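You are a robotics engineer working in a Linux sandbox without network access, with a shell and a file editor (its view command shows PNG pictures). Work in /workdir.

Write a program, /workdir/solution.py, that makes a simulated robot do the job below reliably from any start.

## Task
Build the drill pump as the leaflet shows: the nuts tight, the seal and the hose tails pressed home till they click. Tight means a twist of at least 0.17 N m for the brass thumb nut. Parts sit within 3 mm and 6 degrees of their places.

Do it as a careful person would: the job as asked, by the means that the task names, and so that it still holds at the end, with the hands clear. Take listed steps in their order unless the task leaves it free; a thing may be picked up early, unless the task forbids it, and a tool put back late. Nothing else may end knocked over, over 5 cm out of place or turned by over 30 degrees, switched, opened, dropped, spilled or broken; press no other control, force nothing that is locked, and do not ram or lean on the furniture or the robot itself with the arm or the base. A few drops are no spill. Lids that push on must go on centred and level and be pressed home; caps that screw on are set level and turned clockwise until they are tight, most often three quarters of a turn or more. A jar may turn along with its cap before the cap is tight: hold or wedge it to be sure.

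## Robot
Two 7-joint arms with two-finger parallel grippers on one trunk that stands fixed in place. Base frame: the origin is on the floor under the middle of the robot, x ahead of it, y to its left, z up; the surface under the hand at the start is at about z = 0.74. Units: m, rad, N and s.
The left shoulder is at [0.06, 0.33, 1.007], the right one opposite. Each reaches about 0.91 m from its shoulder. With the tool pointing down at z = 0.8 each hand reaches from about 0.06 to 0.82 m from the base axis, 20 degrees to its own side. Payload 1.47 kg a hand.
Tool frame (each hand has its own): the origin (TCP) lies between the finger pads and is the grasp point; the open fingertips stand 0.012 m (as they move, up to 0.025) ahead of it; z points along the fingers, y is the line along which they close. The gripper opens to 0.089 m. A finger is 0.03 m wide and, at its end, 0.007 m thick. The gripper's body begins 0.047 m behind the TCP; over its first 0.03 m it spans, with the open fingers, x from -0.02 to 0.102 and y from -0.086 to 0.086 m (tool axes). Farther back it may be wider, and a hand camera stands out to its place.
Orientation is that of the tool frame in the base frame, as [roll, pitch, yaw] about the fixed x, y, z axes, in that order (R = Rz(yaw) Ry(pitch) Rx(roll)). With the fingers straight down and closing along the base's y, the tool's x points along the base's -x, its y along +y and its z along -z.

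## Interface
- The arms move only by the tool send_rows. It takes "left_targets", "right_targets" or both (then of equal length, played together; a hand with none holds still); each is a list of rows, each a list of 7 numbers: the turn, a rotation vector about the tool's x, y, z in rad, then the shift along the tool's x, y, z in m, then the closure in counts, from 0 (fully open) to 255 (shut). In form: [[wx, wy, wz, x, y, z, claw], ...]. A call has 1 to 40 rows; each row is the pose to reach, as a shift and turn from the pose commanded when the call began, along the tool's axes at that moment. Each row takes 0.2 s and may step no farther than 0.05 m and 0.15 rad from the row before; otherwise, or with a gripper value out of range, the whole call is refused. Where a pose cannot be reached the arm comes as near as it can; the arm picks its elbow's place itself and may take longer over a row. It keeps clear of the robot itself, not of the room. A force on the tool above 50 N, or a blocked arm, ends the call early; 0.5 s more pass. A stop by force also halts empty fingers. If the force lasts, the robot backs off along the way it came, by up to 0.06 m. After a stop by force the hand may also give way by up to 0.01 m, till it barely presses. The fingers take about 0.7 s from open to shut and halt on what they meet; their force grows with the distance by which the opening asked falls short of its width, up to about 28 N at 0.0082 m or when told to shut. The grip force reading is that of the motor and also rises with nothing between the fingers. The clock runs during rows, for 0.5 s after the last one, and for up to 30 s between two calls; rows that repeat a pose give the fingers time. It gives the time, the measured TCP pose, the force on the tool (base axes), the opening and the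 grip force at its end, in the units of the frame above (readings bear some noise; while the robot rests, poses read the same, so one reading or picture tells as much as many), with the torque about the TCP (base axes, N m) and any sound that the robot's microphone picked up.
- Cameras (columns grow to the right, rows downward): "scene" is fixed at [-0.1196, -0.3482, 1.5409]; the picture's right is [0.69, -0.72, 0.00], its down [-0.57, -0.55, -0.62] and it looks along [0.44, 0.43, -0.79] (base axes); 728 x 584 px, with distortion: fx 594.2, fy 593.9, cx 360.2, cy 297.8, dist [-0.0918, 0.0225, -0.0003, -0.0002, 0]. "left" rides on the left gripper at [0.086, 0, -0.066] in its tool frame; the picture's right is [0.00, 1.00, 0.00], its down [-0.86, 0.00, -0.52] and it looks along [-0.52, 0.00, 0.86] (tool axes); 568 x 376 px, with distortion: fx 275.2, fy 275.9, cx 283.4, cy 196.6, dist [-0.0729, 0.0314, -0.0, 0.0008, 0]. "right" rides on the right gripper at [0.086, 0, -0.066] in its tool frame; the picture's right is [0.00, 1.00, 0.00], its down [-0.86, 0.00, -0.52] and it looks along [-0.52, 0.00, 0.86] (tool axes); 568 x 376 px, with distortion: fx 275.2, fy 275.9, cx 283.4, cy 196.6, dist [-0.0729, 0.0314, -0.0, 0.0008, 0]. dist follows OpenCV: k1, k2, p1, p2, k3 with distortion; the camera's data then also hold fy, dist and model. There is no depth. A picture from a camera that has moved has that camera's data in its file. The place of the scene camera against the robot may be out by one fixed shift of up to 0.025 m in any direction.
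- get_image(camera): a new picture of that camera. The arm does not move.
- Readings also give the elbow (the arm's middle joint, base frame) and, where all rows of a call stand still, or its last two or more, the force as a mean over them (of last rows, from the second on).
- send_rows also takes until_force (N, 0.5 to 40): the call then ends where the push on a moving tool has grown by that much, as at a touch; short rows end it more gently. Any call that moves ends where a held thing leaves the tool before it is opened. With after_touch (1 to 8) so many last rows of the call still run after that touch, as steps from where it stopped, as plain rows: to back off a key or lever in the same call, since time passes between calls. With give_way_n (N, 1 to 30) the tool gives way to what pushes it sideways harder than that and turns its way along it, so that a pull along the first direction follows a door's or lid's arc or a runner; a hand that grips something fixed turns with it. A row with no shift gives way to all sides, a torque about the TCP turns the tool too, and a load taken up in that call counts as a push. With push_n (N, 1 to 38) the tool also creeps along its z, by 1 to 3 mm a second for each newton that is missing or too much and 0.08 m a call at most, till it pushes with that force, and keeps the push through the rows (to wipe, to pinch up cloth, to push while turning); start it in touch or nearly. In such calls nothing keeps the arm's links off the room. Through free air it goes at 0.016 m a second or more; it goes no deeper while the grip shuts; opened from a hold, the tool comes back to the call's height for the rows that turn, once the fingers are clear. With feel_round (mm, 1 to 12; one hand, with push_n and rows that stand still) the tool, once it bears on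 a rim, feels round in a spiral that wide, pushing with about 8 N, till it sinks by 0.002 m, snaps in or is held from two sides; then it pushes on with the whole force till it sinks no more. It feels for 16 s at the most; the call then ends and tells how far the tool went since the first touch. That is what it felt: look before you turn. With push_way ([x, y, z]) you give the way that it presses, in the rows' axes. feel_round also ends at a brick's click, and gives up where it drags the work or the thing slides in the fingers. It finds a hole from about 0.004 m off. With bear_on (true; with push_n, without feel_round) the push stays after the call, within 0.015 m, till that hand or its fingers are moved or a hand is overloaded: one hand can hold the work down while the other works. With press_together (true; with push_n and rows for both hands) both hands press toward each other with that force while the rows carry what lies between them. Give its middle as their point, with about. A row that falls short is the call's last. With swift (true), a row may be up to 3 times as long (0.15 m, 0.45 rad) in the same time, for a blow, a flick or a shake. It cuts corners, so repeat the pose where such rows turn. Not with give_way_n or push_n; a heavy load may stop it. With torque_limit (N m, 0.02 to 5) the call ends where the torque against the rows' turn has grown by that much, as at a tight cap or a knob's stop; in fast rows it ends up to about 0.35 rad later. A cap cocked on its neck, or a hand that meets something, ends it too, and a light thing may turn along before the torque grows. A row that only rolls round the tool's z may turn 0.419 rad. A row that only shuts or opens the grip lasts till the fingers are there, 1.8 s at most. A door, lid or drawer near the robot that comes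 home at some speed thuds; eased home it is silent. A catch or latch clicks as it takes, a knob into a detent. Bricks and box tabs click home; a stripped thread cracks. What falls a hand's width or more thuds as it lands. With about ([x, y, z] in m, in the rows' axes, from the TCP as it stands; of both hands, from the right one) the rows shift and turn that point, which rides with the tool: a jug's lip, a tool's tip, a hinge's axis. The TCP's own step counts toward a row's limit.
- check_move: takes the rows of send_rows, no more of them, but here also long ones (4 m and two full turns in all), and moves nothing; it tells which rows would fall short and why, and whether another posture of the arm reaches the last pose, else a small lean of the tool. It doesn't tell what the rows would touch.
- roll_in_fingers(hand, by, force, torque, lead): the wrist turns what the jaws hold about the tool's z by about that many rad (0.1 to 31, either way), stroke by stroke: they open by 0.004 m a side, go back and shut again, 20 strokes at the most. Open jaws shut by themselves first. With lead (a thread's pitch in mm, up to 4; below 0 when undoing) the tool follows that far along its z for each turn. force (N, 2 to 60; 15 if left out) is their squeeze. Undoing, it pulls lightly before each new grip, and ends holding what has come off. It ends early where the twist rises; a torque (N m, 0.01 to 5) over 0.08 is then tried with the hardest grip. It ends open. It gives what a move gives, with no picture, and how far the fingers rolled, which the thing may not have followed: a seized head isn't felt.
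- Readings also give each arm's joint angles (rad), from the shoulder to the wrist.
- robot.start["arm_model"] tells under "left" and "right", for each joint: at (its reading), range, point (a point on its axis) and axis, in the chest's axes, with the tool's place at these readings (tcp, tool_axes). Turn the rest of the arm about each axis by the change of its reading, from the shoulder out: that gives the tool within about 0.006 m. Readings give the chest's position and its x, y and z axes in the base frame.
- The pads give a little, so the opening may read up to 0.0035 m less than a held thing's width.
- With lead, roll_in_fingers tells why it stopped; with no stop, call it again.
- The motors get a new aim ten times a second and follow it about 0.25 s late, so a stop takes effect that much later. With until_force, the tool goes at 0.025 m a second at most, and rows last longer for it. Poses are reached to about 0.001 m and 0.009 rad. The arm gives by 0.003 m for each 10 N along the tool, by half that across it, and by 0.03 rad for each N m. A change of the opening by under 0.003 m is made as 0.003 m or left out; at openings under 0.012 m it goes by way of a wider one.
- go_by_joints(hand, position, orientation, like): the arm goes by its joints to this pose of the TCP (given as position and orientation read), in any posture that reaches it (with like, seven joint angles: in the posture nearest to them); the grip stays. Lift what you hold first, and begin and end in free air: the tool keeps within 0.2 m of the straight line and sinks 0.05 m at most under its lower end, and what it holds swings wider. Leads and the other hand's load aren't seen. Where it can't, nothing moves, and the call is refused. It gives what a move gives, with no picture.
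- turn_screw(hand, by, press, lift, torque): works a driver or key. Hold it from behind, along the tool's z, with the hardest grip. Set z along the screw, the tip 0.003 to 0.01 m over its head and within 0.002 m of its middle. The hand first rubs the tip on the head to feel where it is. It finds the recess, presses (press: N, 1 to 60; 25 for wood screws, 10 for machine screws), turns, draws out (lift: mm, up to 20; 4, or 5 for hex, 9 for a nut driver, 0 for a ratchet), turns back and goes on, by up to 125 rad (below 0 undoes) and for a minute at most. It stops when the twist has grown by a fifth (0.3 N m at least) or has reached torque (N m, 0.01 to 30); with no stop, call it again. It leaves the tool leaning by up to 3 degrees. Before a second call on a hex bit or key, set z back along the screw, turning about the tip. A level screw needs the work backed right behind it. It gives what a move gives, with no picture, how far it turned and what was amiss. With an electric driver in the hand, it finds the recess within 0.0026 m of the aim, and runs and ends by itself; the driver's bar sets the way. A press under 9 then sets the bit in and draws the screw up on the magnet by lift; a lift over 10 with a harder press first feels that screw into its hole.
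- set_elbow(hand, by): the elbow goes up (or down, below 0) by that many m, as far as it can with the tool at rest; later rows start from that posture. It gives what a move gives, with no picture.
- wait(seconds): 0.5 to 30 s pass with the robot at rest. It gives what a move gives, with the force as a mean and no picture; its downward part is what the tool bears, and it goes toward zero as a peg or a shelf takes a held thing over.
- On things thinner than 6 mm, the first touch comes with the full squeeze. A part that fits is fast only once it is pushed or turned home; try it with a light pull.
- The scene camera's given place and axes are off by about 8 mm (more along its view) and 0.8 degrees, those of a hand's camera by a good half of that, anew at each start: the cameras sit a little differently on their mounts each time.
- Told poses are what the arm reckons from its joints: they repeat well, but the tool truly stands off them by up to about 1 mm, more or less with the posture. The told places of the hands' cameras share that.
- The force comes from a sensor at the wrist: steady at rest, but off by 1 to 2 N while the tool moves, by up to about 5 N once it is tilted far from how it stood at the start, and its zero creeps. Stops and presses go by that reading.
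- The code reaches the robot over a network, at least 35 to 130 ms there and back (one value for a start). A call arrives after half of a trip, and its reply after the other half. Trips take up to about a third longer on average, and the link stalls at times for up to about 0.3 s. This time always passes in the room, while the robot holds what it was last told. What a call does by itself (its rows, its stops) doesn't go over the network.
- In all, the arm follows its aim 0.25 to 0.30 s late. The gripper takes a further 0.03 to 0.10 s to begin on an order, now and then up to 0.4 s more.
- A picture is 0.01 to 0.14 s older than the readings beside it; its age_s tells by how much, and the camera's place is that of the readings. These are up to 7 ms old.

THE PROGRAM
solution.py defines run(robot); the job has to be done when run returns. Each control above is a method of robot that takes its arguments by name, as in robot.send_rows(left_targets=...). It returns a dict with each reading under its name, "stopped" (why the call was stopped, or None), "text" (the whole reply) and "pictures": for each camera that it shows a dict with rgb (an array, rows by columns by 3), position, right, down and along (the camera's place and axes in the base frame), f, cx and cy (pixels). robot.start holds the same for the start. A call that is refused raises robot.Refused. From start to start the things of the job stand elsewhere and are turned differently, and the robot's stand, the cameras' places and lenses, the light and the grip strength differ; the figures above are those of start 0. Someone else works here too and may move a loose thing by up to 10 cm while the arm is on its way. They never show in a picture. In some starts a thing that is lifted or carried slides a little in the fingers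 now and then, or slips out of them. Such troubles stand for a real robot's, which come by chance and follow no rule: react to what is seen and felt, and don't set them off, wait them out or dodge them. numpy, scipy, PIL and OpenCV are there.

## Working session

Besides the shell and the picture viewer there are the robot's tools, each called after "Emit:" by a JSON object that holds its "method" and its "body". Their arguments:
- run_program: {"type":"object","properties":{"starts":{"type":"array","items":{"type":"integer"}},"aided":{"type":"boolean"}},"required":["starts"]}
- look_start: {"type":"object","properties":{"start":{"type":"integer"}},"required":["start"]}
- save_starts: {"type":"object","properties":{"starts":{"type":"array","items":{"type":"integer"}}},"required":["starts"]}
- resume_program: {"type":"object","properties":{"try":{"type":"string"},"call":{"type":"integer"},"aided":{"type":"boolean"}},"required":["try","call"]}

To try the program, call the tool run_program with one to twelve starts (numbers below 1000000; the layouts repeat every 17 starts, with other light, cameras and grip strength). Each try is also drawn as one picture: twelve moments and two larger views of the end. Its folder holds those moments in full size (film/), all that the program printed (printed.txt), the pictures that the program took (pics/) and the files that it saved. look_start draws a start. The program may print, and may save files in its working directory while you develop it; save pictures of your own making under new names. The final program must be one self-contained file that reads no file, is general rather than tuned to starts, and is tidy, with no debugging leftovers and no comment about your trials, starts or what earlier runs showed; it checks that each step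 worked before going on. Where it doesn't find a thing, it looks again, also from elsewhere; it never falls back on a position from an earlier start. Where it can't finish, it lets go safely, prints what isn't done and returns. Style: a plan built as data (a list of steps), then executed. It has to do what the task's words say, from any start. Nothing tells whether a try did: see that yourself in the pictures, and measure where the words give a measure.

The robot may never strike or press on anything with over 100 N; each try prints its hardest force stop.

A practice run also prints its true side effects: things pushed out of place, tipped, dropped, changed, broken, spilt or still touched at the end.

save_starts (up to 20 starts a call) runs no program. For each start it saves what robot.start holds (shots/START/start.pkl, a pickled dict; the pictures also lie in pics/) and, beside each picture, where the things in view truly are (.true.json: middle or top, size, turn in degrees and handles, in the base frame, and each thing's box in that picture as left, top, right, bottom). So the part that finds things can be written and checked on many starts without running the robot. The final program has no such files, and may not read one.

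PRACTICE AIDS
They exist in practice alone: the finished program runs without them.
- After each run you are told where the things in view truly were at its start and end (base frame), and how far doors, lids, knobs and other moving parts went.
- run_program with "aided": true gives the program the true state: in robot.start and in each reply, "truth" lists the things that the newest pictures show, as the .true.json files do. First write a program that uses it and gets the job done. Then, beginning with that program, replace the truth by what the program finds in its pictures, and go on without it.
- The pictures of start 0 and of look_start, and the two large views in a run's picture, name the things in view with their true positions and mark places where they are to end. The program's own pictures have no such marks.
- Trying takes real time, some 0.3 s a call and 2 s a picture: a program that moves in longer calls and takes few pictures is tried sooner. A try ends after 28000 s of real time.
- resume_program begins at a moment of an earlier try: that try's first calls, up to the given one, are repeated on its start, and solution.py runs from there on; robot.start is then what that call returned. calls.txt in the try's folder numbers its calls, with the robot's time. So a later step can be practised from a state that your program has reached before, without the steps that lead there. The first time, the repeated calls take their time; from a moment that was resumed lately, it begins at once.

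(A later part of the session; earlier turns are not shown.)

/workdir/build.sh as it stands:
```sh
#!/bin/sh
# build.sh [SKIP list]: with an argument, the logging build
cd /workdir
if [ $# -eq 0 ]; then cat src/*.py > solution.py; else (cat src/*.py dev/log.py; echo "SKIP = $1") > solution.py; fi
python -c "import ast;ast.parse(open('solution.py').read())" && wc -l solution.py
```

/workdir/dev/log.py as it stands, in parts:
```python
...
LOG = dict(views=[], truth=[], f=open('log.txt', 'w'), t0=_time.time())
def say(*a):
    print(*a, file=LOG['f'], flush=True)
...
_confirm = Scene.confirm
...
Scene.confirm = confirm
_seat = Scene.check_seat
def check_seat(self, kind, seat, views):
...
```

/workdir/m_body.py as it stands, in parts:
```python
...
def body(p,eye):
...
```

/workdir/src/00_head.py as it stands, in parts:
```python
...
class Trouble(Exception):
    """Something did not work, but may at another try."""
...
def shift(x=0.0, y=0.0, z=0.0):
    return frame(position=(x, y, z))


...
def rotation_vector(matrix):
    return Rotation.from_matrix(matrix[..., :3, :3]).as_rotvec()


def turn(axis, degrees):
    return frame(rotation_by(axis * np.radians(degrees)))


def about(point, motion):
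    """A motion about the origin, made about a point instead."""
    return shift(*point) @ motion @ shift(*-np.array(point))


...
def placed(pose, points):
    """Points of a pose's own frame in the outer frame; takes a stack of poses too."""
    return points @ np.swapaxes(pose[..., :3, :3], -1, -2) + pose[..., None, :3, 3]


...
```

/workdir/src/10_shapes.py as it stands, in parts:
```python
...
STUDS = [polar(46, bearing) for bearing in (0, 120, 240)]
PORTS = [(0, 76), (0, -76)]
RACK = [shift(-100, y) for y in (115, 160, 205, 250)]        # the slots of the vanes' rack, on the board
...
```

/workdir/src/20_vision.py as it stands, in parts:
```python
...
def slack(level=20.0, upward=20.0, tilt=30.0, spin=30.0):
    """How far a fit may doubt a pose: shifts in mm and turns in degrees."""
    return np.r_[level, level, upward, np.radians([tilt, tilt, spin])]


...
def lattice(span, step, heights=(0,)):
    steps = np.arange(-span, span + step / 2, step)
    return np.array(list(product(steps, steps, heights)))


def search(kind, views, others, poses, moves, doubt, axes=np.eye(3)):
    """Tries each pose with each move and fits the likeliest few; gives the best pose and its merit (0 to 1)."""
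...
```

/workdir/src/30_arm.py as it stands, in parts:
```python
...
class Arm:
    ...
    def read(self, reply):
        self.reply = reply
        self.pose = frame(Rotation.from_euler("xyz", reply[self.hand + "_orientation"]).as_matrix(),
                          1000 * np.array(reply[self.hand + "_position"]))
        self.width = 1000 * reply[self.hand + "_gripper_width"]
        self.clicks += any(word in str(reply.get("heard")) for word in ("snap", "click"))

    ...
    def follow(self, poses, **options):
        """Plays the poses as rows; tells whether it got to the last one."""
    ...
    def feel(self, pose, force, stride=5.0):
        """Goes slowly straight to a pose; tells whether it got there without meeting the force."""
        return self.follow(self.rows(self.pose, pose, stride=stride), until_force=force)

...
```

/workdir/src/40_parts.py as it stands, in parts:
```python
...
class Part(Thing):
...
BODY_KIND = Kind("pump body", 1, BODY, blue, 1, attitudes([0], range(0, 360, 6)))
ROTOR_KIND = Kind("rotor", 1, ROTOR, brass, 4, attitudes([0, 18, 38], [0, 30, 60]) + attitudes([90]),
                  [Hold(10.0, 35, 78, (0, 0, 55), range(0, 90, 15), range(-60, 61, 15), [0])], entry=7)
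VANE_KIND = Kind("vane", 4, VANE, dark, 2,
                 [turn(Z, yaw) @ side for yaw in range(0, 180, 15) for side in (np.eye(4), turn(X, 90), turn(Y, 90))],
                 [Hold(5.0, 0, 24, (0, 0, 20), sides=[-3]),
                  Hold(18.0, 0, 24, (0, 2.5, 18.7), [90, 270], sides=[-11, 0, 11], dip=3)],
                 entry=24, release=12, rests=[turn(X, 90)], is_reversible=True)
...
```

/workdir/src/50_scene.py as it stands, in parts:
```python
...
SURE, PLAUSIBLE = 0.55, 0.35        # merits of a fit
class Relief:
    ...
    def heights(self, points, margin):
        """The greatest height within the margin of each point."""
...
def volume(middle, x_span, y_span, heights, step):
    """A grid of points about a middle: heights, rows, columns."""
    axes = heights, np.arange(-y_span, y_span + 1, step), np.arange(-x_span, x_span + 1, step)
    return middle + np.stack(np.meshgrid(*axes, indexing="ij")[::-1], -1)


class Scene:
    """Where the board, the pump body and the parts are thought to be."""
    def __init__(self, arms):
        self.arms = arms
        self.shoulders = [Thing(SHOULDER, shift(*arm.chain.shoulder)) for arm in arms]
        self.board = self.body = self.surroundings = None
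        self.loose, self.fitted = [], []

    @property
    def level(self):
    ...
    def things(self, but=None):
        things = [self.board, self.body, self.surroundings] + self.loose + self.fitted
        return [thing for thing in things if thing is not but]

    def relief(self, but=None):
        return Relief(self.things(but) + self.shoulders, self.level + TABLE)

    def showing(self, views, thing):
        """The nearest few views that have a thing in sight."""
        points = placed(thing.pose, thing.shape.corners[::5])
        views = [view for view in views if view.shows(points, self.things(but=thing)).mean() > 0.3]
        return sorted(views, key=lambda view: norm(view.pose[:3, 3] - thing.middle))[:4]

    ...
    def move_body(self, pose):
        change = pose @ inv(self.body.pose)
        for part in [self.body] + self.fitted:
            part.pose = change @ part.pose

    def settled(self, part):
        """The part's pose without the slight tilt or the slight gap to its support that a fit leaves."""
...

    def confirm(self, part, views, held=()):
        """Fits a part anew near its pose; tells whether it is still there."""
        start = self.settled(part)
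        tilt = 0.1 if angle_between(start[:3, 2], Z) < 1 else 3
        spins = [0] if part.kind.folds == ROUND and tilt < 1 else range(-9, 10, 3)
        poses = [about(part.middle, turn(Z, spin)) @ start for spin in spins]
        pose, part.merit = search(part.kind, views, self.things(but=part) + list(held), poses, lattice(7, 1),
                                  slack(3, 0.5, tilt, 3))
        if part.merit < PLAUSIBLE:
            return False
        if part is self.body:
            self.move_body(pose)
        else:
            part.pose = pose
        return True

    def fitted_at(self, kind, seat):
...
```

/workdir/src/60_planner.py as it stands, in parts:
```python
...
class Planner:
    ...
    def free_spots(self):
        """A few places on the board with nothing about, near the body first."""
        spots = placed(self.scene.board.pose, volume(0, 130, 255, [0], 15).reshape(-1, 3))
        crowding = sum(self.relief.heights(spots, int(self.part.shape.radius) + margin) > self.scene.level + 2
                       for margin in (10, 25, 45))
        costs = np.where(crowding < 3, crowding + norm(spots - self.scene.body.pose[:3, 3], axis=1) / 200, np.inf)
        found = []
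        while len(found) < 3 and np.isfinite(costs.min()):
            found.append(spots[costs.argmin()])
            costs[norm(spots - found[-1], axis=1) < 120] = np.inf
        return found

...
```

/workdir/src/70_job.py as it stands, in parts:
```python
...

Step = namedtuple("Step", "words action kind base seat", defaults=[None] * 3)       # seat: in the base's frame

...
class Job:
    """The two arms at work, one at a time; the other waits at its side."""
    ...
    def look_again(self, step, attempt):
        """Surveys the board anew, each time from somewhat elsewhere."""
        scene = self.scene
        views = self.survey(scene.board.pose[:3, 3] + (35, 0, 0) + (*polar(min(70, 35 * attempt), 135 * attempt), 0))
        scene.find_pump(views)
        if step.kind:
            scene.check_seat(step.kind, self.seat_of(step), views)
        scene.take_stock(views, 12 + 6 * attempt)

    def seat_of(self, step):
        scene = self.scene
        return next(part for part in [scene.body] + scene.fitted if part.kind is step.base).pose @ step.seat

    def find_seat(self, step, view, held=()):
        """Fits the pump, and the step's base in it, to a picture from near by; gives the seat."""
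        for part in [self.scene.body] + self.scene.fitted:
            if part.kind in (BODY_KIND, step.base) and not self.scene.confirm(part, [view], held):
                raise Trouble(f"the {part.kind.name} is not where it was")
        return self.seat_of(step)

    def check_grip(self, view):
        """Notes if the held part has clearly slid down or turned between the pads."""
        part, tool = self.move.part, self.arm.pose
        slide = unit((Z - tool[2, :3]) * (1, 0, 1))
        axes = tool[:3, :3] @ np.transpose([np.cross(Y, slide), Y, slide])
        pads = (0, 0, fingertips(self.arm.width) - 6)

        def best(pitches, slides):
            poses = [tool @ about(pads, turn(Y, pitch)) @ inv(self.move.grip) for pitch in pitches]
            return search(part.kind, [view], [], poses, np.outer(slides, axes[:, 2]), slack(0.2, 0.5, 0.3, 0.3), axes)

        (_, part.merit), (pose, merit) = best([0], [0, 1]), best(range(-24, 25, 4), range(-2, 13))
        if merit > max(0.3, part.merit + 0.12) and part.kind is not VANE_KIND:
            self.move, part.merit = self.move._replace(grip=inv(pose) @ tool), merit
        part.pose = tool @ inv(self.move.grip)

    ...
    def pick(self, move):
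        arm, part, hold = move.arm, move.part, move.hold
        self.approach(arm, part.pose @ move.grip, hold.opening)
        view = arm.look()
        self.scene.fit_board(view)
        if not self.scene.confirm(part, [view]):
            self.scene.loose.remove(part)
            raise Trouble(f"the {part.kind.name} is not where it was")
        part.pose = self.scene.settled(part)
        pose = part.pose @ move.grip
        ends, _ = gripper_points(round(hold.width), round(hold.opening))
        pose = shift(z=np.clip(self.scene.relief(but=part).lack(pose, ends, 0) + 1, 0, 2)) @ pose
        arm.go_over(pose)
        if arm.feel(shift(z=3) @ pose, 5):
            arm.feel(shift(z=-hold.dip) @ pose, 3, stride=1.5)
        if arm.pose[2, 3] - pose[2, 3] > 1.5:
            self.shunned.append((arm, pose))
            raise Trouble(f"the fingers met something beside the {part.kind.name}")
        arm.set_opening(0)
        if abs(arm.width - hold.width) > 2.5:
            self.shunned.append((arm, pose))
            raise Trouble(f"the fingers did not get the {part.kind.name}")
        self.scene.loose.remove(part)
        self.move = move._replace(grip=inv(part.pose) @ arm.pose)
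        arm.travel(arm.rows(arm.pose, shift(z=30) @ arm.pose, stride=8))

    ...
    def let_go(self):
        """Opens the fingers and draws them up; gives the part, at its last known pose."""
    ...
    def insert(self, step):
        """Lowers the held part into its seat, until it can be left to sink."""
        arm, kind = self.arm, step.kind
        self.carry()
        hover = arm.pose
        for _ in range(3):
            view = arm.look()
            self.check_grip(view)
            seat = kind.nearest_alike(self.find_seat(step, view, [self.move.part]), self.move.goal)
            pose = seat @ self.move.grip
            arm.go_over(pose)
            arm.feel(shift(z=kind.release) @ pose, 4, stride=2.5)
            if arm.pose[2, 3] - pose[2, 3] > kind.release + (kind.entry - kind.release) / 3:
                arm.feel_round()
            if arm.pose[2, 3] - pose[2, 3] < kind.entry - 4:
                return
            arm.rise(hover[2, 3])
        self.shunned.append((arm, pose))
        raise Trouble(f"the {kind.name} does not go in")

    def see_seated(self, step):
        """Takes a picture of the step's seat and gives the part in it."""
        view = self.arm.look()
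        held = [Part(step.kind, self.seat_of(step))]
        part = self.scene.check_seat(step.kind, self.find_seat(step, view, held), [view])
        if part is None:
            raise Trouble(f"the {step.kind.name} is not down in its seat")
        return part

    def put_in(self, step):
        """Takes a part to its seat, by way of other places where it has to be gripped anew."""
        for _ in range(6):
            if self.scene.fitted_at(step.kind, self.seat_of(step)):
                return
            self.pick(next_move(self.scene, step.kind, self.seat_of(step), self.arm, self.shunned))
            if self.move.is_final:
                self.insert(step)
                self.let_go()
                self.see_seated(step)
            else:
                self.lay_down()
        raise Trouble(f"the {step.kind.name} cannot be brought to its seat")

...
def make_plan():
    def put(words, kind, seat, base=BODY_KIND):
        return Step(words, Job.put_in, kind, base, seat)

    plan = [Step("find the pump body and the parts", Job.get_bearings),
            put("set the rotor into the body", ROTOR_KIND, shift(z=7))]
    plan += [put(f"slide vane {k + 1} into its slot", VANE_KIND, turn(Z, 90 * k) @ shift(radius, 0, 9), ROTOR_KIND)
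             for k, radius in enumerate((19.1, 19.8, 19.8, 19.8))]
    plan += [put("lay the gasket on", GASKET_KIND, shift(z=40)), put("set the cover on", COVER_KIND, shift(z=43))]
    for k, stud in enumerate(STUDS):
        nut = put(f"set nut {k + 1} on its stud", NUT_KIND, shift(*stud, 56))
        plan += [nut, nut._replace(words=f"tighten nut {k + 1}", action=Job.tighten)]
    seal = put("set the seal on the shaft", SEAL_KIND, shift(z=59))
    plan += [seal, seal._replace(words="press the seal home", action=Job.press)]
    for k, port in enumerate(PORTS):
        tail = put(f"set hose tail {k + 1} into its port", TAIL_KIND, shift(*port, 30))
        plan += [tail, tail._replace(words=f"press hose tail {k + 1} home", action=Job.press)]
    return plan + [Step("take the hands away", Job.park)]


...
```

```bash
cd /workdir && sed -n '1,/lay the gasket/p' runs/026_start13/log.txt | cut -c1-170; echo; grep -n -A8 'pick hose' runs/026_start5/log.txt | cut -c1-170 | head -40
```

```text
== find the pump body and the parts (t0, real 0, v0)
   stock [525.3, 69.2, 752.3] tilt0.0 yaw0.0 [('vane', 0.5), ('vane', 0.49)] missing []
== set the rotor into the body (t44, real 102, v11)
  pick rotor right cost2.4 final=True part [544.3, 236.3, 752.1] tilt0.0 yaw46.1 tooltilt 15>15
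   v11 confirm rotor True m0.71 moved[0.5, -0.2, -0.2][-0.0, -0.0, -0.0] err[0.8, -0.9, 0.4]
   v12 grip m0.52 slid[0.0, 0.0, 0.0][0.0, 0.0, -0.0] err[0.2, -0.9, 0.2]
   let go at [525.3, 69.7, 760.0] tilt0.1 yaw90.2 w10.0
== slide vane 1 into its slot (t103, real 148, v14)
  pick vane right cost7.0 final=True part [390.1, 184.4, 752.1] tilt0.0 yaw1.7 tooltilt 0>0
   v14 confirm vane True m0.53 moved[-0.1, 0.8, -0.0][-0.0, -0.0, 3.3] err[-0.0, 0.2, 0.1]
   v15 grip m0.01 slid[0.0, 0.0, 0.0][-0.0, 0.0, 0.0] err[0.8, -0.4, 0.8]
   v15 confirm rotor True m0.72 moved[0.2, 0.3, -0.1][0.0, -0.0, 1.6] err[0.6, -0.4, 1.0]
   t131 r until4 at [548.1, 70.7, 831.5] w4.8 F[0.2, -0.3, 0.4] j3 -0.356 FORCE
   t139 r feel_3 at [543.2, 79.8, 817.2] w4.8 F[-5.6, -0.7, 9.2] j3 -0.335 the right tool went since the first touch: [-0.0049, 0.0088, 0.0]
   let go at [540.0, 79.6, 778.0] tilt0.2 yaw1.3 w4.8
   v16 confirm pump body True m0.76 moved[-3.8, 8.4, 0.1][0.0, -0.0, 2.1] err[0.6, -1.2, 0.7]
   v16 confirm rotor True m0.67 moved[-0.3, 0.2, -0.0][-0.0, 0.0, 0.5] err[0.4, -0.7, 1.0]
== slide vane 2 into its slot (t143, real 201, v17)
  pick vane right cost13.1 final=True part [390.1, 229.3, 752.0] tilt0.0 yaw-1.1 tooltilt 0>0
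   v17 confirm vane True m0.43 moved[0.6, 1.0, 0.2][-0.0, 0.0, -1.0] err[0.7, 0.4, 0.1]
   v18 grip m0.00 slid[0.0, 0.0, 0.0][-0.0, -0.0, -0.0] err[-0.2, -0.8, -0.3]
   v18 confirm rotor True m0.62 moved[-0.1, 0.6, 0.0][0.0, -0.0, 1.0] err[0.8, -0.1, 0.8]
   t175 r until4 at [520.2, 101.7, 829.9] w4.8 F[0.0, 0.2, 0.2] j3 -0.033 FORCE
   t184 r feel_3 at [518.2, 110.4, 817.0] w4.8 F[-3.5, 0.4, 7.7] j3 -0.016 the right tool went since the first touch: [-0.0021, 0.0085, 0.0]
   let go at [518.4, 107.6, 777.3] tilt0.4 yaw-84.4 w4.8
   v19 confirm pump body True m0.77 moved[0.3, 6.9, 0.3][0.0, 0.0, 0.4] err[0.3, -1.1, 0.7]
   v19 confirm rotor True m0.67 moved[-0.2, -0.4, 0.1][-0.0, 0.0, 2.0] err[0.8, -0.5, 1.2]
== slide vane 3 into its slot (t188, real 266, v20)
  pick vane right cost7.7 final=True part [390.0, 274.2, 752.1] tilt0.0 yaw4.1 tooltilt 0>0
   v20 confirm vane True m0.41 moved[-0.1, 0.5, 0.0][-0.0, -0.0, 0.4] err[-0.1, -0.3, 0.1]
   v21 grip m0.00 slid[0.0, 0.0, 0.0][0.0, 0.0, 0.0] err[1.3, -0.4, 0.6]
   v21 confirm rotor True m0.58 moved[-1.5, -0.4, 2.2][-0.0, -0.0, -0.4] err[-0.5, -0.4, 3.5]
   let go at [500.8, 82.8, 783.6] tilt0.1 yaw7.2 w4.8
   v22 confirm rotor True m0.59 moved[-0.2, -0.0, -0.2][0.0, -0.0, 0.8] err[-1.0, -0.4, 3.3]
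== slide vane 4 into its slot (t218, real 295, v23)
  pick vane right cost8.7 final=True part [390.5, 318.8, 752.0] tilt0.0 yaw-3.8 tooltilt 15>15
   v23 confirm vane True m0.44 moved[-0.7, 1.0, 0.1][-0.0, 0.0, 3.6] err[-0.2, -0.1, 0.1]
   v24 grip m0.10 slid[0.0, 0.0, 0.0][0.0, -0.0, 0.0] err[0.4, -0.6, 0.5]
   v24 confirm rotor True m0.60 moved[2.1, -2.6, 0.3][0.0, 0.0, -1.6] err[1.3, -3.1, 3.3]
   t250 r until4 at [525.3, 54.4, 831.4] w4.8 F[0.6, -0.5, 0.4] j3 -0.443 FORCE
   t258 r feel_3 at [525.8, 60.9, 820.2] w4.8 F[-1.8, 3.0, 7.4] j3 -0.414 the right tool went since the first touch: [0.0001, 0.0067, 0.0001]
   let go at [525.2, 69.6, 779.9] tilt0.3 yaw96.6 w4.8
   v25 confirm pump body True m0.78 moved[0.1, 4.6, 0.2][-0.0, -0.0, 0.5] err[0.5, -0.0, 0.7]
   v25 confirm rotor True m0.59 moved[-0.2, -0.0, -0.4][0.0, 0.0, 0.1] err[0.2, -2.5, 3.1]
== lay the gasket on (t262, real 363, v26)
```

```bash
cd /workdir && sed -n '/slide vane 1/,/lay the gasket/p' runs/026_start14/log.txt | cut -c1-170
```

```text
== slide vane 1 into its slot (t97, real 102, v14)
  pick vane right cost7.0 final=True part [338.0, 229.9, 752.9] tilt0.0 yaw-0.7 tooltilt 0>0
   v14 confirm vane True m0.42 moved[2.8, 0.5, -0.1][-0.0, -0.0, 3.4] err[0.8, 0.4, 0.8]
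   t112 r  at [342.2, 229.4, 822.0] w0.0 F[0.1, -0.1, 0.0] j3 -0.241 stopped in row 5 (right hand): the held thing left the tool; the commanded pose is now the measured o
   TROUBLE in pick the right arm did not get through: stopped in row 5 (right hand): the held thing left the tool; the commanded pose is now the measured one
   TROUBLE in put_in the right arm did not get through: stopped in row 5 (right hand): the held thing left the tool; the commanded pose is now the measured one
   let go at [339.7, 230.1, 783.1] tilt0.1 yaw0.3 w0.0
   v15 seat vane None err[153.4, -114.3, 17.2]
   stock [474.3, 70.7, 753.2] tilt0.1 yaw0.3 [('vane', 0.49)] missing []
  pick vane left cost7.7 final=True part [338.7, 185.1, 752.8] tilt0.0 yaw0.9 tooltilt 0>0
   v25 confirm vane True m0.61 moved[-0.6, 0.5, -0.0][0.0, 0.0, -2.7] err[-2.0, 0.6, 0.8]
   v26 grip m0.00 slid[0.0, 0.0, 0.0][0.0, 0.0, 0.0] err[-1.2, 1.0, -0.3]
   v26 confirm pump body True m0.76 moved[0.0, 0.6, 0.7][-0.0, -0.0, 0.1] err[-0.7, 1.3, 1.9]
   v26 confirm rotor True m0.70 moved[1.3, 0.3, 1.6][-0.0, -0.0, -0.0] err[0.6, 1.6, 4.0]
   t186 l until4 at [497.8, 71.5, 829.6] w4.8 F[0.1, -0.6, 0.1] j3 0.389 FORCE
   t189 l feel_3 at [496.2, 71.6, 815.7] w4.8 F[0.2, -0.1, 0.8] j3 0.379 the left tool went since the first touch: [-0.0019, 0.0004, -0.014] stopped in row 2 (left hand):
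   let go at [493.4, 71.4, 776.8] tilt0.4 yaw0.3 w4.8
   v27 confirm rotor True m0.59 moved[-0.1, 0.2, -0.1][0.0, 0.0, 0.6] err[0.5, 1.9, 4.0]
== slide vane 2 into its slot (t191, real 190, v28)
  pick vane right cost7.8 final=True part [338.3, 230.2, 752.7] tilt0.0 yaw0.4 tooltilt 0>0
   v28 confirm vane True m0.42 moved[0.9, 0.0, 0.1][-0.0, 0.0, -4.6] err[0.2, 0.2, 0.7]
   v29 grip m0.00 slid[0.0, 0.0, 0.0][0.0, 0.0, 0.0] err[-0.8, 1.5, 0.8]
   v29 confirm pump body True m0.82 moved[0.1, -1.3, -0.8][-0.0, -0.0, 0.0] err[-0.6, 0.1, 1.1]
   v29 confirm rotor True m0.63 moved[-0.5, 2.0, 1.1][0.0, 0.0, 1.5] err[0.1, 2.7, 4.2]
   let go at [473.8, 92.5, 783.7] tilt0.3 yaw92.0 w4.8
   v30 confirm rotor True m0.67 moved[-0.6, -0.2, -0.3][-0.0, -0.0, -1.4] err[-0.7, 2.5, 4.1]
== slide vane 3 into its slot (t235, real 231, v31)
  pick vane right cost7.3 final=True part [338.9, 275.0, 752.8] tilt0.0 yaw-2.1 tooltilt 0>0
   v31 confirm vane False m0.34 moved[0.0, 0.0, 0.0][-0.0, -0.0, -0.0] err[-1.1, 0.0, 0.8]
   TROUBLE in pick the vane is not where it was
   TROUBLE in put_in the vane is not where it was
   v32 seat vane None err[-20.3, -18.3, 3.6]
   v35 confirm vane False m0.20 moved[0.0, 0.0, 0.0][0.0, 0.0, -0.0] err[-0.2, -90.3, 0.8]
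   v35 confirm vane False m0.17 moved[0.0, 0.0, 0.0][0.0, 0.0, -0.0] err[-0.4, -45.3, 0.8]
   stock [474.3, 70.7, 753.2] tilt0.1 yaw0.3 [] missing []
  pick vane right cost8.1 final=True part [338.6, 274.8, 752.7] tilt0.0 yaw-1.9 tooltilt 0>0
   v42 confirm vane False m0.26 moved[0.0, 0.0, 0.0][0.0, 0.0, 0.0] err[-1.4, -0.2, 0.7]
   TROUBLE in pick the vane is not where it was
   TROUBLE in put_in the vane is not where it was
   v43 seat vane None err[-20.1, -18.3, 3.6]
   v46 confirm vane False m0.18 moved[0.0, 0.0, 0.0][0.0, 0.0, 0.0] err[-0.2, -90.5, 0.8]
   v46 confirm vane False m0.12 moved[0.0, 0.0, 0.0][0.0, 0.0, 0.0] err[-0.5, -45.5, 0.8]
   stock [474.5, 70.7, 753.2] tilt0.1 yaw0.2 [] missing []
  pick vane right cost8.1 final=True part [338.7, 274.9, 752.5] tilt0.0 yaw-0.2 tooltilt 0>0
   v53 confirm vane False m0.23 moved[0.0, 0.0, 0.0][-0.0, -0.0, -0.0] err[-1.3, -0.1, 0.5]
   TROUBLE in pick the vane is not where it was
   TROUBLE in put_in the vane is not where it was
   v54 seat vane None err[-20.5, -18.4, 3.6]
   v62 confirm cover True m0.77 moved[0.1, 0.8, -0.8][0.0, 0.0, 0.3] err[2.6, 13.1, 0.7]
   v60 confirm vane False m0.16 moved[0.0, 0.0, 0.0][0.0, 0.0, -0.0] err[-0.1, -90.5, 0.8]
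   v60 confirm vane False m0.11 moved[0.0, 0.0, 0.0][0.0, 0.0, -0.0] err[-0.3, -45.5, 0.8]
   stock [474.2, 70.6, 753.3] tilt0.0 yaw0.2 [('vane', 0.48), ('vane', 0.38)] missing []
  pick vane right cost8.1 final=True part [338.2, 274.7, 752.5] tilt0.0 yaw-2.4 tooltilt 0>0
   v64 confirm vane True m0.40 moved[1.4, -0.5, 0.2][-0.0, 0.0, 4.9] err[-0.4, -0.7, 0.7]
   v65 grip m0.00 slid[0.0, 0.0, 0.0][-0.0, 0.0, 0.0] err[-0.0, 0.1, 0.6]
   v65 confirm rotor True m0.56 moved[-1.6, -2.0, -0.2][0.0, -0.0, 0.4] err[-2.3, 0.2, 4.0]
   let go at [453.1, 69.8, 783.0] tilt0.1 yaw1.0 w4.8
   v66 confirm rotor True m0.63 moved[-0.1, 0.2, -0.0][-0.0, -0.0, -0.1] err[-2.2, 0.4, 4.0]
== slide vane 4 into its slot (t436, real 412, v67)
  pick vane right cost15.2 final=True part [338.5, 321.6, 752.6] tilt0.0 yaw8.8 tooltilt 0>0
   v67 confirm vane True m0.43 moved[-0.1, -2.0, 0.1][0.0, -0.0, -3.4] err[-1.6, -0.5, 0.8]
   v68 grip m0.00 slid[0.0, 0.0, 0.0][0.0, -0.0, -0.0] err[-0.7, -0.3, 1.1]
   v68 confirm rotor True m0.63 moved[2.0, -1.7, 0.3][0.0, 0.1, -1.4] err[0.4, -1.2, 4.2]
   let go at [474.4, 49.1, 784.1] tilt0.2 yaw89.9 w4.8
   v69 confirm rotor True m0.58 moved[-0.3, -0.1, -0.3][0.0, 0.0, 0.5] err[0.2, -1.2, 3.9]
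== lay the gasket on (t470, real 450, v70)
```

```bash
cd /workdir && Z=3 D=70 python dev/rv.py 026_start14 14 25 31 42 53 67
```

```text
(no output)
```

View /workdir/v/a.png

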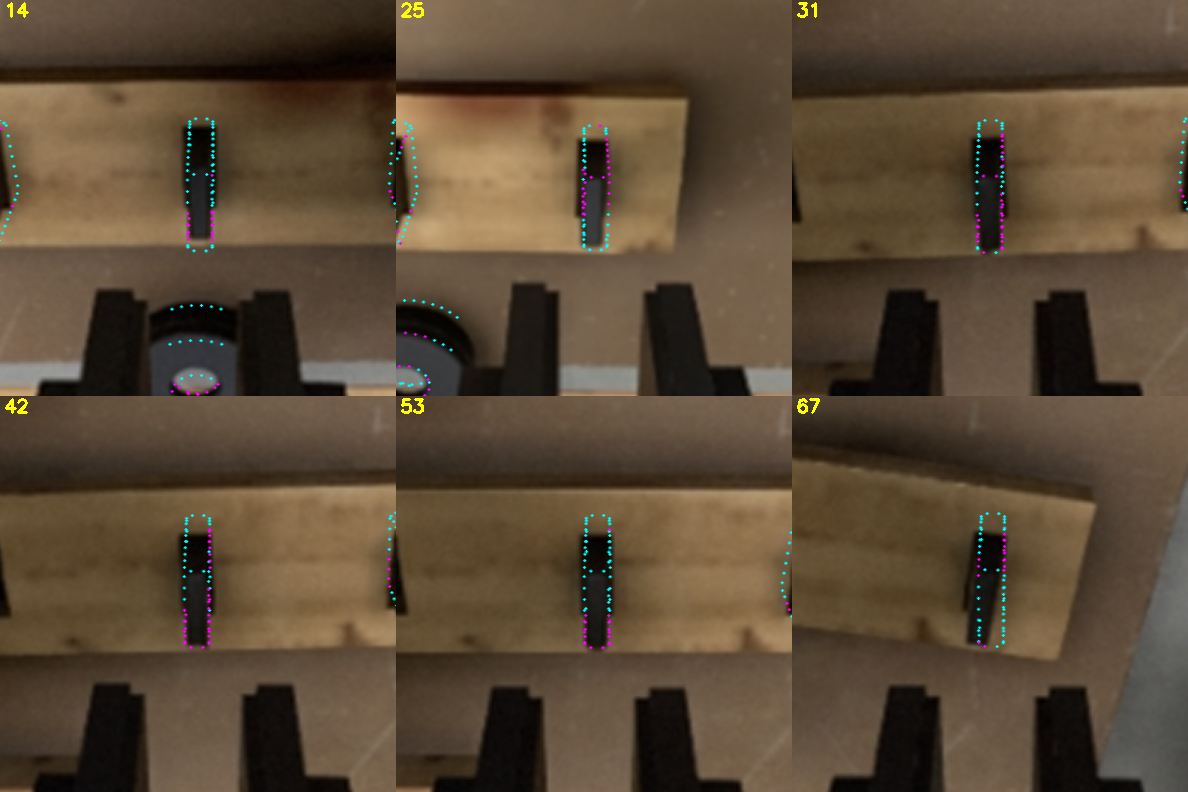

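```bash
cd /workdir && cat > /tmp/ed.py <<'EOF'
import sys
def sub(path, old, new, n=1):
    s=open('/workdir/src/'+path).read()
    assert s.count(old)>=1, (path, old)
    assert n!=1 or s.count(old)==1, (path, old, s.count(old))
    open('/workdir/src/'+path,'w').write(s.replace(old,new))
EOF
cp /tmp/ed.py dev/ed.py; python - <<'EOF'
exec(open('/workdir/dev/ed.py').read())
sub('50_scene.py','''        self.loose, self.fitted = [], []
''','''        self.loose, self.fitted = [], []
        self.rotor_turn = 0.0           # degrees, in the body
''')
sub('50_scene.py','def confirm(self, part, views, held=()):','def confirm(self, part, views, held=(), least=PLAUSIBLE):')
sub('50_scene.py','''        if part.merit < PLAUSIBLE:
            return False
        if part is self.body:
            self.move_body(pose)
        else:
            part.pose = pose
        return True
''','''        if part.merit < least:
            return False
        if part is self.body:
            self.move_body(pose)
        else:
            part.pose = self.settled(Part(part.kind, pose))
        return True

    def fit_rotor(self, views, held=()):
        """Measures how far the rotor has turned in the body."""
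        rotor, seat = self.fitted[0], self.body.pose @ ROTOR_SEAT
        poses = [seat @ turn(Z, self.rotor_turn + spin) for spin in range(-42, 43, 3)]
        pose, _ = search(ROTOR_KIND, views, self.things(but=rotor) + list(held), poses, lattice(1, 1),
                         slack(1, 0.1, 0.1, 3))
        self.rotor_turn = np.degrees(rotation_vector(inv(seat) @ pose)[2])
        rotor.pose = seat @ turn(Z, self.rotor_turn)
''')
sub('10_shapes.py','''PORTS = [''','''ROTOR_SEAT = shift(z=7)
PORTS = [''')
sub('60_planner.py','''        """A few places on the board with nothing about, near the body first."""
        spots = placed(self.scene.board.pose, volume(0, 130, 255, [0], 15).reshape(-1, 3))
        crowding = sum(self.relief.heights(spots, int(self.part.shape.radius) + margin) > self.scene.level + 2
                       for margin in (10, 25, 45))
        costs = np.where(crowding < 3, crowding + norm(spots - self.scene.body.pose[:3, 3], axis=1) / 200, np.inf)
        found = []
        while len(found) < 3 and np.isfinite(costs.min()):
''','''        """The few least crowded places on the board, near the body first."""
        spots = placed(self.scene.board.pose, volume(0, 130, 255, [0], 15).reshape(-1, 3))
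        costs = norm(spots - self.scene.body.pose[:3, 3], axis=1) / 200
        for margin, price in ((-10, 10), (0, 10), (10, 10), (25, 1), (45, 1)):
            costs += price * (self.relief.heights(spots, int(self.part.shape.radius) + margin) > self.scene.level + 2)
        found = []
        while not found or len(found) < 3 and costs.min() < 10:
''')
sub('70_job.py','''Step = namedtuple("Step", "words action kind base seat", defaults=[None] * 3)       # seat: in the base's frame''',
'''Step = namedtuple("Step", "words action kind seat", defaults=[None] * 2)        # seat: in the body's frame''')
sub('70_job.py','''        if step.kind:
            scene.check_seat''','''        if step.kind is VANE_KIND:
            scene.fit_rotor(scene.showing(views, scene.body))
        if step.kind:
            scene.check_seat''')
s=open('/workdir/src/70_job.py').read()
a=s.index('    def seat_of'); b=s.index('    def check_grip')
s=s[:a]+'''    def seat_of(self, step):
        return self.scene.body.pose @ turn(Z, self.scene.rotor_turn * (step.kind is VANE_KIND)) @ step.seat

    def find_seat(self, step, view, held):
        """Fits the pump to a picture from near by; gives the step's seat."""
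        if not self.scene.confirm(self.scene.body, [view], held):
            raise Trouble("the pump body is not where it was")
        if step.kind is VANE_KIND:
            self.scene.fit_rotor([view], held)
        return self.seat_of(step)

'''+s[b:]
open('/workdir/src/70_job.py','w').write(s)
sub('70_job.py','''        if not self.scene.confirm(part, [view]):
            self.scene.loose.remove(part)
            raise Trouble(f"the {part.kind.name} is not where it was")
        part.pose = self.scene.settled(part)
''','''        if not self.scene.confirm(part, [view], least=0.15 if part.kind is VANE_KIND else PLAUSIBLE):
            self.scene.loose.remove(part)
            raise Trouble(f"the {part.kind.name} is not where it was")
''')
sub('70_job.py','''            arm.feel(shift(z=kind.release) @ pose, 4, stride=2.5)
''','''            any(arm.feel(shift(z=kind.release) @ pose, force, stride=2.5) for force in (4, 6))
''')
sub('70_job.py','''    def see_seated(self, step):''','''    def straighten_rotor(self):
        """Turns the rotor square to the body, by the vane that is held in its slot."""
        angle, axis = self.scene.rotor_turn, self.scene.body.pose[:3, 3]
        if abs(angle) > 2.5:
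            self.arm.follow([about(axis, turn(Z, -share * angle)) @ self.arm.pose
                             for share in np.linspace(0, 1, 2 + int(abs(angle) / 3))], until_force=8)

    def see_seated(self, step):''')
sub('70_job.py','''                self.insert(step)
                self.let_go()''','''                self.insert(step)
                if step.kind is VANE_KIND:
                    self.straighten_rotor()
                self.let_go()''')
sub('70_job.py','''    def put(words, kind, seat, base=BODY_KIND):
        return Step(words, Job.put_in, kind, base, seat)''','''    def put(words, kind, seat):
        return Step(words, Job.put_in, kind, seat)''')
sub('70_job.py','ROTOR_KIND, shift(z=7))]','ROTOR_KIND, ROTOR_SEAT)]')
sub('70_job.py','shift(radius, 0, 9), ROTOR_KIND)','shift(radius, 0, 16))')
EOF
python - <<'EOF'
p='/workdir/dev/log.py'; s=open(p).read()
s=s.replace("def confirm(self, part, views, held=()):\n    old = part.pose; ok = _confirm(self, part, views, held)","def confirm(self, part, views, held=(), **k):\n    old = part.pose; ok = _confirm(self, part, views, held, **k)")
s=s.replace("_seat = Scene.check_seat","""_rotor = Scene.fit_rotor
def fit_rotor(self, views, held=()):
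    _rotor(self, views, held); T = {t['name']: t.get('yaw') for t in LOG['truth']}
    say(f"   v{views[0].number} rotor turn {self.rotor_turn:.1f} true {'pump rotor' in T and 'pump body' in T and (T['pump rotor'] - T['pump body'] + 45) % 90 - 45}")
Scene.fit_rotor = fit_rotor
_seat = Scene.check_seat""")
open(p,'w').write(s)
EOF
./build.sh "[]"
```

```text
1659 solution.py
```

Emit:
{"method": "run_program", "body": {"starts": [4,13,5,14,0,9], "aided": true}}

```text
start 4: the program ran to its end; ended at 1689 s after 654 calls; force stops 0; side effects: none; picture: runs/027_start4/film.png
truly, at the start (base frame, m): pump rotor middle [0.532, 0.072, 0.791], turned -107.0 degrees; pump vane middle [0.29, 0.32, 0.764], turned 0.0 degrees; pump vane middle [0.29, 0.275, 0.764], turned 0.0 degrees; pump vane middle [0.29, 0.23, 0.764], turned 0.0 degrees; pump vane middle [0.29, 0.185, 0.764], turned 0.0 degrees; pump gasket middle [0.477, -0.135, 0.763], turned -90.0 degrees; pump cover middle [0.512, 0.269, 0.763], turned -105.0 degrees; brass thumb nut middle [0.554, -0.032, 0.761], turned 151.0 degrees; brass thumb nut middle [0.295, 0.089, 0.761], turned 75.0 degrees; brass thumb nut middle [0.209, -0.157, 0.751], turned 89.0 degrees; shaft seal middle [0.356, 0.354, 0.758], turned -142.0 degrees; hose tail middle [0.321, -0.039, 0.764], turned 87.0 degrees; hose tail middle [0.385, -0.108, 0.764], turned 36.0 degrees; blue work t-shirt middle [0.449, 0.506, 0.79], its own corners (two of the hem, then the upper outer ends) [[0.406, 0.408, 0.746], [0.425, 0.44, 0.745], [0.489, 0.41, 0.774], [0.474, 0.41, 0.748]], the middle of its top edge [0.47, 0.565, 0.822], 12% lying open; grey laundry tub middle [0.455, 0.51, 0.782], turned -90.0 degrees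; pump body middle [0.426, 0.07, 0.784], turned -90.0 degrees
truly, at the end (base frame, m): pump rotor middle [0.424, 0.068, 0.798], turned -92.0 degrees; pump gasket middle [0.432, 0.068, 0.794], turned -91.0 degrees; pump cover middle [0.42, 0.061, 0.806], turned 149.0 degrees; brass thumb nut middle [0.47, 0.067, 0.811], turned -103.0 degrees; brass thumb nut middle [0.4, 0.029, 0.811], turned -2.0 degrees; brass thumb nut middle [0.402, 0.109, 0.811], turned 143.0 degrees; shaft seal middle [0.424, 0.068, 0.816], turned -24.0 degrees; hose tail middle [0.425, 0.144, 0.806], turned 176.0 degrees; hose tail middle [0.363, 0.107, 0.765], turned 106.0 degrees
set nut 2 on its stud: the right arm did not get through: stopped in row 5 (right hand): the held thing left the tool; the commanded pose is now the measured one
set nut 2 on its stud: the fingers did not get the thumb nut
set nut 2 on its stud: the thumb nut is not where it was
set nut 2 on its stud: the thumb nut is not where it was
set nut 3 on its stud: the left arm did not get through: stopped in row 6 (left hand): the held thing left the tool; the commanded pose is now the measured one
set hose tail 1 into its port: the hose tail is not down in its seat
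set hose tail 2 into its port: the right arm did not get through: stopped in row 5 (right hand): the held thing left the tool; the commanded pose is now the measured one
set hose tail 2 into its port: no grip on the hose tail can be reached
set hose tail 2 into its port: no grip on the hose tail can be reached
set hose tail 2 into its port: no grip on the hose tail can be reached
set hose tail 2 into its port: no grip on the hose tail can be reached
set hose tail 2 into its port: no grip on the hose tail can be reached
Not done: set hose tail 2 into its port; press hose tail 2 home; take the hands away.
real 1813

start 13: the program ran to its end; ended at 1120 s after 411 calls; force stops 0; side effects: none; picture: runs/027_start13/film.png
truly, at the start (base frame, m): pump rotor middle [0.544, 0.237, 0.791], turned 136.0 degrees; pump vane middle [0.39, 0.32, 0.764], turned 0.0 degrees; pump vane middle [0.39, 0.275, 0.764], turned 0.0 degrees; pump vane middle [0.39, 0.23, 0.764], turned 0.0 degrees; pump vane middle [0.39, 0.185, 0.764], turned 0.0 degrees; pump gasket middle [0.577, -0.135, 0.763], turned -90.0 degrees; pump cover middle [0.658, 0.179, 0.763], turned 171.0 degrees; brass thumb nut middle [0.365, 0.121, 0.761], turned 143.0 degrees; brass thumb nut middle [0.396, -0.063, 0.761], turned 5.0 degrees; brass thumb nut middle [0.416, 0.035, 0.761], turned -60.0 degrees; shaft seal middle [0.328, 0.272, 0.758], turned 93.0 degrees; hose tail middle [0.358, 0.073, 0.764], turned 43.0 degrees; hose tail middle [0.491, -0.13, 0.764], turned 53.0 degrees; pump body middle [0.526, 0.07, 0.784], turned -90.0 degrees; pump parts board middle [0.49, 0.07, 0.753], turned -90.0 degrees; earplug box middle [0.475, -0.315, 0.791], turned -98.0 degrees
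truly, at the end (base frame, m): pump rotor middle [0.524, 0.07, 0.798], turned -179.0 degrees; pump gasket middle [0.521, 0.064, 0.794], turned 150.0 degrees; pump cover middle [0.532, 0.07, 0.806], turned -90.0 degrees; brass thumb nut middle [0.501, 0.03, 0.811], turned -166.0 degrees; brass thumb nut middle [0.57, 0.07, 0.811], turned 72.0 degrees; brass thumb nut middle [0.501, 0.11, 0.811], turned -74.0 degrees; shaft seal middle [0.525, 0.07, 0.816], turned 83.0 degrees; hose tail middle [0.524, 0.146, 0.806], turned 177.0 degrees; hose tail middle [0.524, -0.006, 0.806], turned -107.0 degrees
slide vane 1 into its slot: the right arm did not get through: stopped in row 6 (right hand): the held thing left the tool; the commanded pose is now the measured one
set hose tail 2 into its port: the hose tail is not where it was
The pump is built.
real 1228

start 5: the program ran to its end; ended at 1097 s after 381 calls; force stops 0; side effects: none; picture: runs/027_start5/film.png
truly, at the start (base frame, m): pump rotor middle [0.37, 0.167, 0.791], turned -170.0 degrees; pump vane middle [0.29, 0.22, 0.764], turned 0.0 degrees; pump vane middle [0.29, 0.175, 0.764], turned 0.0 degrees; pump vane middle [0.29, 0.13, 0.764], turned 0.0 degrees; pump vane middle [0.29, 0.085, 0.764], turned 0.0 degrees; pump gasket middle [0.477, -0.235, 0.763], turned -90.0 degrees; pump cover middle [0.541, 0.2, 0.763], turned -123.0 degrees; brass thumb nut middle [0.549, -0.076, 0.761], turned -44.0 degrees; brass thumb nut middle [0.272, 0.015, 0.761], turned -105.0 degrees; brass thumb nut middle [0.278, -0.029, 0.761], turned -62.0 degrees; shaft seal middle [0.531, 0.022, 0.758], turned 141.0 degrees; hose tail middle [0.546, -0.136, 0.764], turned 117.0 degrees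; hose tail middle [0.28, -0.14, 0.764], turned 47.0 degrees; pump body middle [0.426, -0.03, 0.784], turned -90.0 degrees; pump parts board middle [0.39, -0.03, 0.753], turned -90.0 degrees; blue work t-shirt middle [0.449, 0.407, 0.79], its own corners (two of the hem, then the upper outer ends) [[0.406, 0.308, 0.746], [0.424, 0.34, 0.745], [0.489, 0.31, 0.774], [0.474, 0.31, 0.748]], the middle of its top edge [0.47, 0.466, 0.822], 12% lying open
truly, at the end (base frame, m): pump rotor middle [0.425, -0.032, 0.798], turned -90.0 degrees; pump gasket middle [0.432, -0.032, 0.794], turned -91.0 degrees; pump cover middle [0.422, -0.025, 0.806], turned 28.0 degrees; brass thumb nut middle [0.471, -0.032, 0.811], turned -79.0 degrees; brass thumb nut middle [0.403, 0.009, 0.811], turned -149.0 degrees; brass thumb nut middle [0.402, -0.071, 0.811], turned -103.0 degrees; shaft seal middle [0.425, -0.032, 0.816], turned 79.0 degrees; hose tail middle [0.427, 0.044, 0.806], turned 20.0 degrees; hose tail middle [0.424, -0.108, 0.806], turned -139.0 degrees
set hose tail 2 into its port: the hose tail is not where it was
The pump is built.
real 1229

start 14: the program ran to its end; ended at 1352 s after 519 calls; force stops 0; side effects: none; picture: runs/027_start14/film.png
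truly, at the start (base frame, m): pump rotor middle [0.425, 0.22, 0.796], turned -90.0 degrees; pump vane middle [0.34, 0.32, 0.764], turned 0.0 degrees; pump vane middle [0.34, 0.275, 0.764], turned 0.0 degrees; pump vane middle [0.34, 0.23, 0.764], turned 0.0 degrees; pump vane middle [0.34, 0.185, 0.764], turned 0.0 degrees; pump gasket middle [0.527, -0.135, 0.763], turned -90.0 degrees; pump cover middle [0.572, 0.32, 0.763], turned -169.0 degrees; brass thumb nut middle [0.279, -0.029, 0.761], turned 3.0 degrees; brass thumb nut middle [0.289, 0.067, 0.761], turned -161.0 degrees; brass thumb nut middle [0.352, 0.04, 0.761], turned 118.0 degrees; shaft seal middle [0.28, 0.232, 0.758], turned -165.0 degrees; hose tail middle [0.313, -0.174, 0.764], turned 146.0 degrees; hose tail middle [0.579, 0.073, 0.764], turned 113.0 degrees; pump body middle [0.476, 0.07, 0.784], turned -90.0 degrees; pump parts board middle [0.44, 0.07, 0.753], turned -90.0 degrees; blue work t-shirt middle [0.499, 0.506, 0.79], its own corners (two of the hem, then the upper outer ends) [[0.456, 0.408, 0.746], [0.475, 0.44, 0.745], [0.539, 0.41, 0.774], [0.524, 0.41, 0.748]], the middle of its top edge [0.52, 0.565, 0.822], 12% lying open
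truly, at the end (base frame, m): pump rotor middle [0.48, 0.062, 0.798], turned -92.0 degrees; pump gasket middle [0.487, 0.062, 0.794], turned -92.0 degrees; pump cover middle [0.476, 0.056, 0.806], turned 148.0 degrees; brass thumb nut middle [0.526, 0.061, 0.811], turned 69.0 degrees; brass thumb nut middle [0.456, 0.023, 0.811], turned -177.0 degrees; brass thumb nut middle [0.458, 0.102, 0.811], turned 105.0 degrees; shaft seal middle [0.48, 0.062, 0.816], turned -16.0 degrees; hose tail middle [0.482, 0.138, 0.806], turned -180.0 degrees; hose tail middle [0.478, -0.014, 0.806], turned -103.0 degrees
lay the gasket on: the right arm did not get through: stopped in row 5 (right hand): the held thing left the tool; the commanded pose is now the measured one
lay the gasket on: the fingers did not get the gasket
set the cover on: the fingers did not get the cover
set the cover on: the right arm did not get through: stopped in row 5 (right hand): the held thing left the tool; the commanded pose is now the measured one
The pump is built.
real 1426

start 0: the program ran to its end; ended at 1314 s after 471 calls; force stops 0; side effects: none; picture: runs/027_start0/film.png
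truly, at the start (base frame, m): pump rotor middle [0.277, -0.025, 0.791], turned 117.0 degrees; pump vane middle [0.29, 0.27, 0.764], turned 0.0 degrees; pump vane middle [0.29, 0.225, 0.764], turned 0.0 degrees; pump vane middle [0.29, 0.18, 0.764], turned 0.0 degrees; pump vane middle [0.29, 0.135, 0.764], turned 0.0 degrees; pump gasket middle [0.477, -0.185, 0.763], turned -90.0 degrees; pump cover middle [0.541, 0.209, 0.763], turned 65.0 degrees; brass thumb nut middle [0.54, -0.031, 0.761], turned 85.0 degrees; brass thumb nut middle [0.581, 0.014, 0.751], turned 97.0 degrees; brass thumb nut middle [0.209, -0.246, 0.751], turned 98.0 degrees; shaft seal middle [0.554, 0.09, 0.758], turned 69.0 degrees; hose tail middle [0.541, -0.075, 0.764], turned 17.0 degrees; hose tail middle [0.298, -0.172, 0.764], turned -110.0 degrees; pump body middle [0.426, 0.02, 0.784], turned -90.0 degrees; pump parts board middle [0.39, 0.02, 0.753], turned -90.0 degrees; chalk reel middle [0.495, -0.366, 0.794], turned -78.0 degrees
truly, at the end (base frame, m): pump rotor middle [0.425, 0.017, 0.798], turned 89.0 degrees; pump gasket middle [0.432, 0.017, 0.794], turned -91.0 degrees; pump cover middle [0.421, 0.011, 0.806], turned 148.0 degrees; brass thumb nut middle [0.471, 0.016, 0.811], turned -94.0 degrees; brass thumb nut middle [0.403, 0.058, 0.811], turned 15.0 degrees; brass thumb nut middle [0.401, -0.022, 0.811], turned -2.0 degrees; shaft seal middle [0.425, 0.017, 0.816], turned 157.0 degrees; hose tail middle [0.427, 0.093, 0.806], turned 27.0 degrees; hose tail middle [0.423, -0.059, 0.806], turned -128.0 degrees
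set nut 3 on its stud: the thumb nut is not down in its seat
set hose tail 1 into its port: the pump body is not where it was
The pump is built.
real 1362

start 9: the program ran to its end; ended at 1192 s after 425 calls; force stops 0; side effects: none; picture: runs/027_start9/film.png
truly, at the start (base frame, m): pump rotor middle [0.345, 0.131, 0.791], turned 165.0 degrees; pump vane middle [0.29, 0.17, 0.764], turned 0.0 degrees; pump vane middle [0.29, 0.125, 0.764], turned 0.0 degrees; pump vane middle [0.29, 0.08, 0.764], turned 0.0 degrees; pump vane middle [0.29, 0.035, 0.764], turned 0.0 degrees; pump gasket middle [0.477, -0.285, 0.763], turned -90.0 degrees; pump cover middle [0.499, 0.113, 0.763], turned 78.0 degrees; brass thumb nut middle [0.21, -0.254, 0.751], turned 95.0 degrees; brass thumb nut middle [0.52, -0.074, 0.761], turned 4.0 degrees; brass thumb nut middle [0.526, -0.181, 0.761], turned 51.0 degrees; shaft seal middle [0.284, -0.034, 0.758], turned -137.0 degrees; hose tail middle [0.3, -0.141, 0.765], turned -72.0 degrees; hose tail middle [0.292, -0.255, 0.765], turned -23.0 degrees; pump body middle [0.426, -0.08, 0.784], turned -90.0 degrees; pump parts board middle [0.39, -0.08, 0.753], turned -90.0 degrees; blue work t-shirt middle [0.449, 0.357, 0.79], its own corners (two of the hem, then the upper outer ends) [[0.406, 0.258, 0.746], [0.424, 0.29, 0.745], [0.489, 0.26, 0.774], [0.474, 0.26, 0.748]], the middle of its top edge [0.47, 0.416, 0.822], 12% lying open
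truly, at the end (base frame, m): pump rotor middle [0.424, -0.081, 0.798], turned -91.0 degrees; pump gasket middle [0.431, -0.08, 0.794], turned -91.0 degrees; pump cover middle [0.431, -0.081, 0.806], turned -91.0 degrees; brass thumb nut middle [0.4, -0.12, 0.811], turned 110.0 degrees; brass thumb nut middle [0.47, -0.081, 0.811], turned 20.0 degrees; brass thumb nut middle [0.401, -0.041, 0.811], turned 34.0 degrees; shaft seal middle [0.424, -0.081, 0.816], turned -135.0 degrees; hose tail middle [0.424, -0.005, 0.806], turned 13.0 degrees; hose tail middle [0.423, -0.157, 0.806], turned -104.0 degrees; folded blue work t-shirt middle [0.404, -0.549, 0.769], turned -89.0 degrees
set hose tail 2 into its port: the hose tail is not where it was
The pump is built.
real 1324
```

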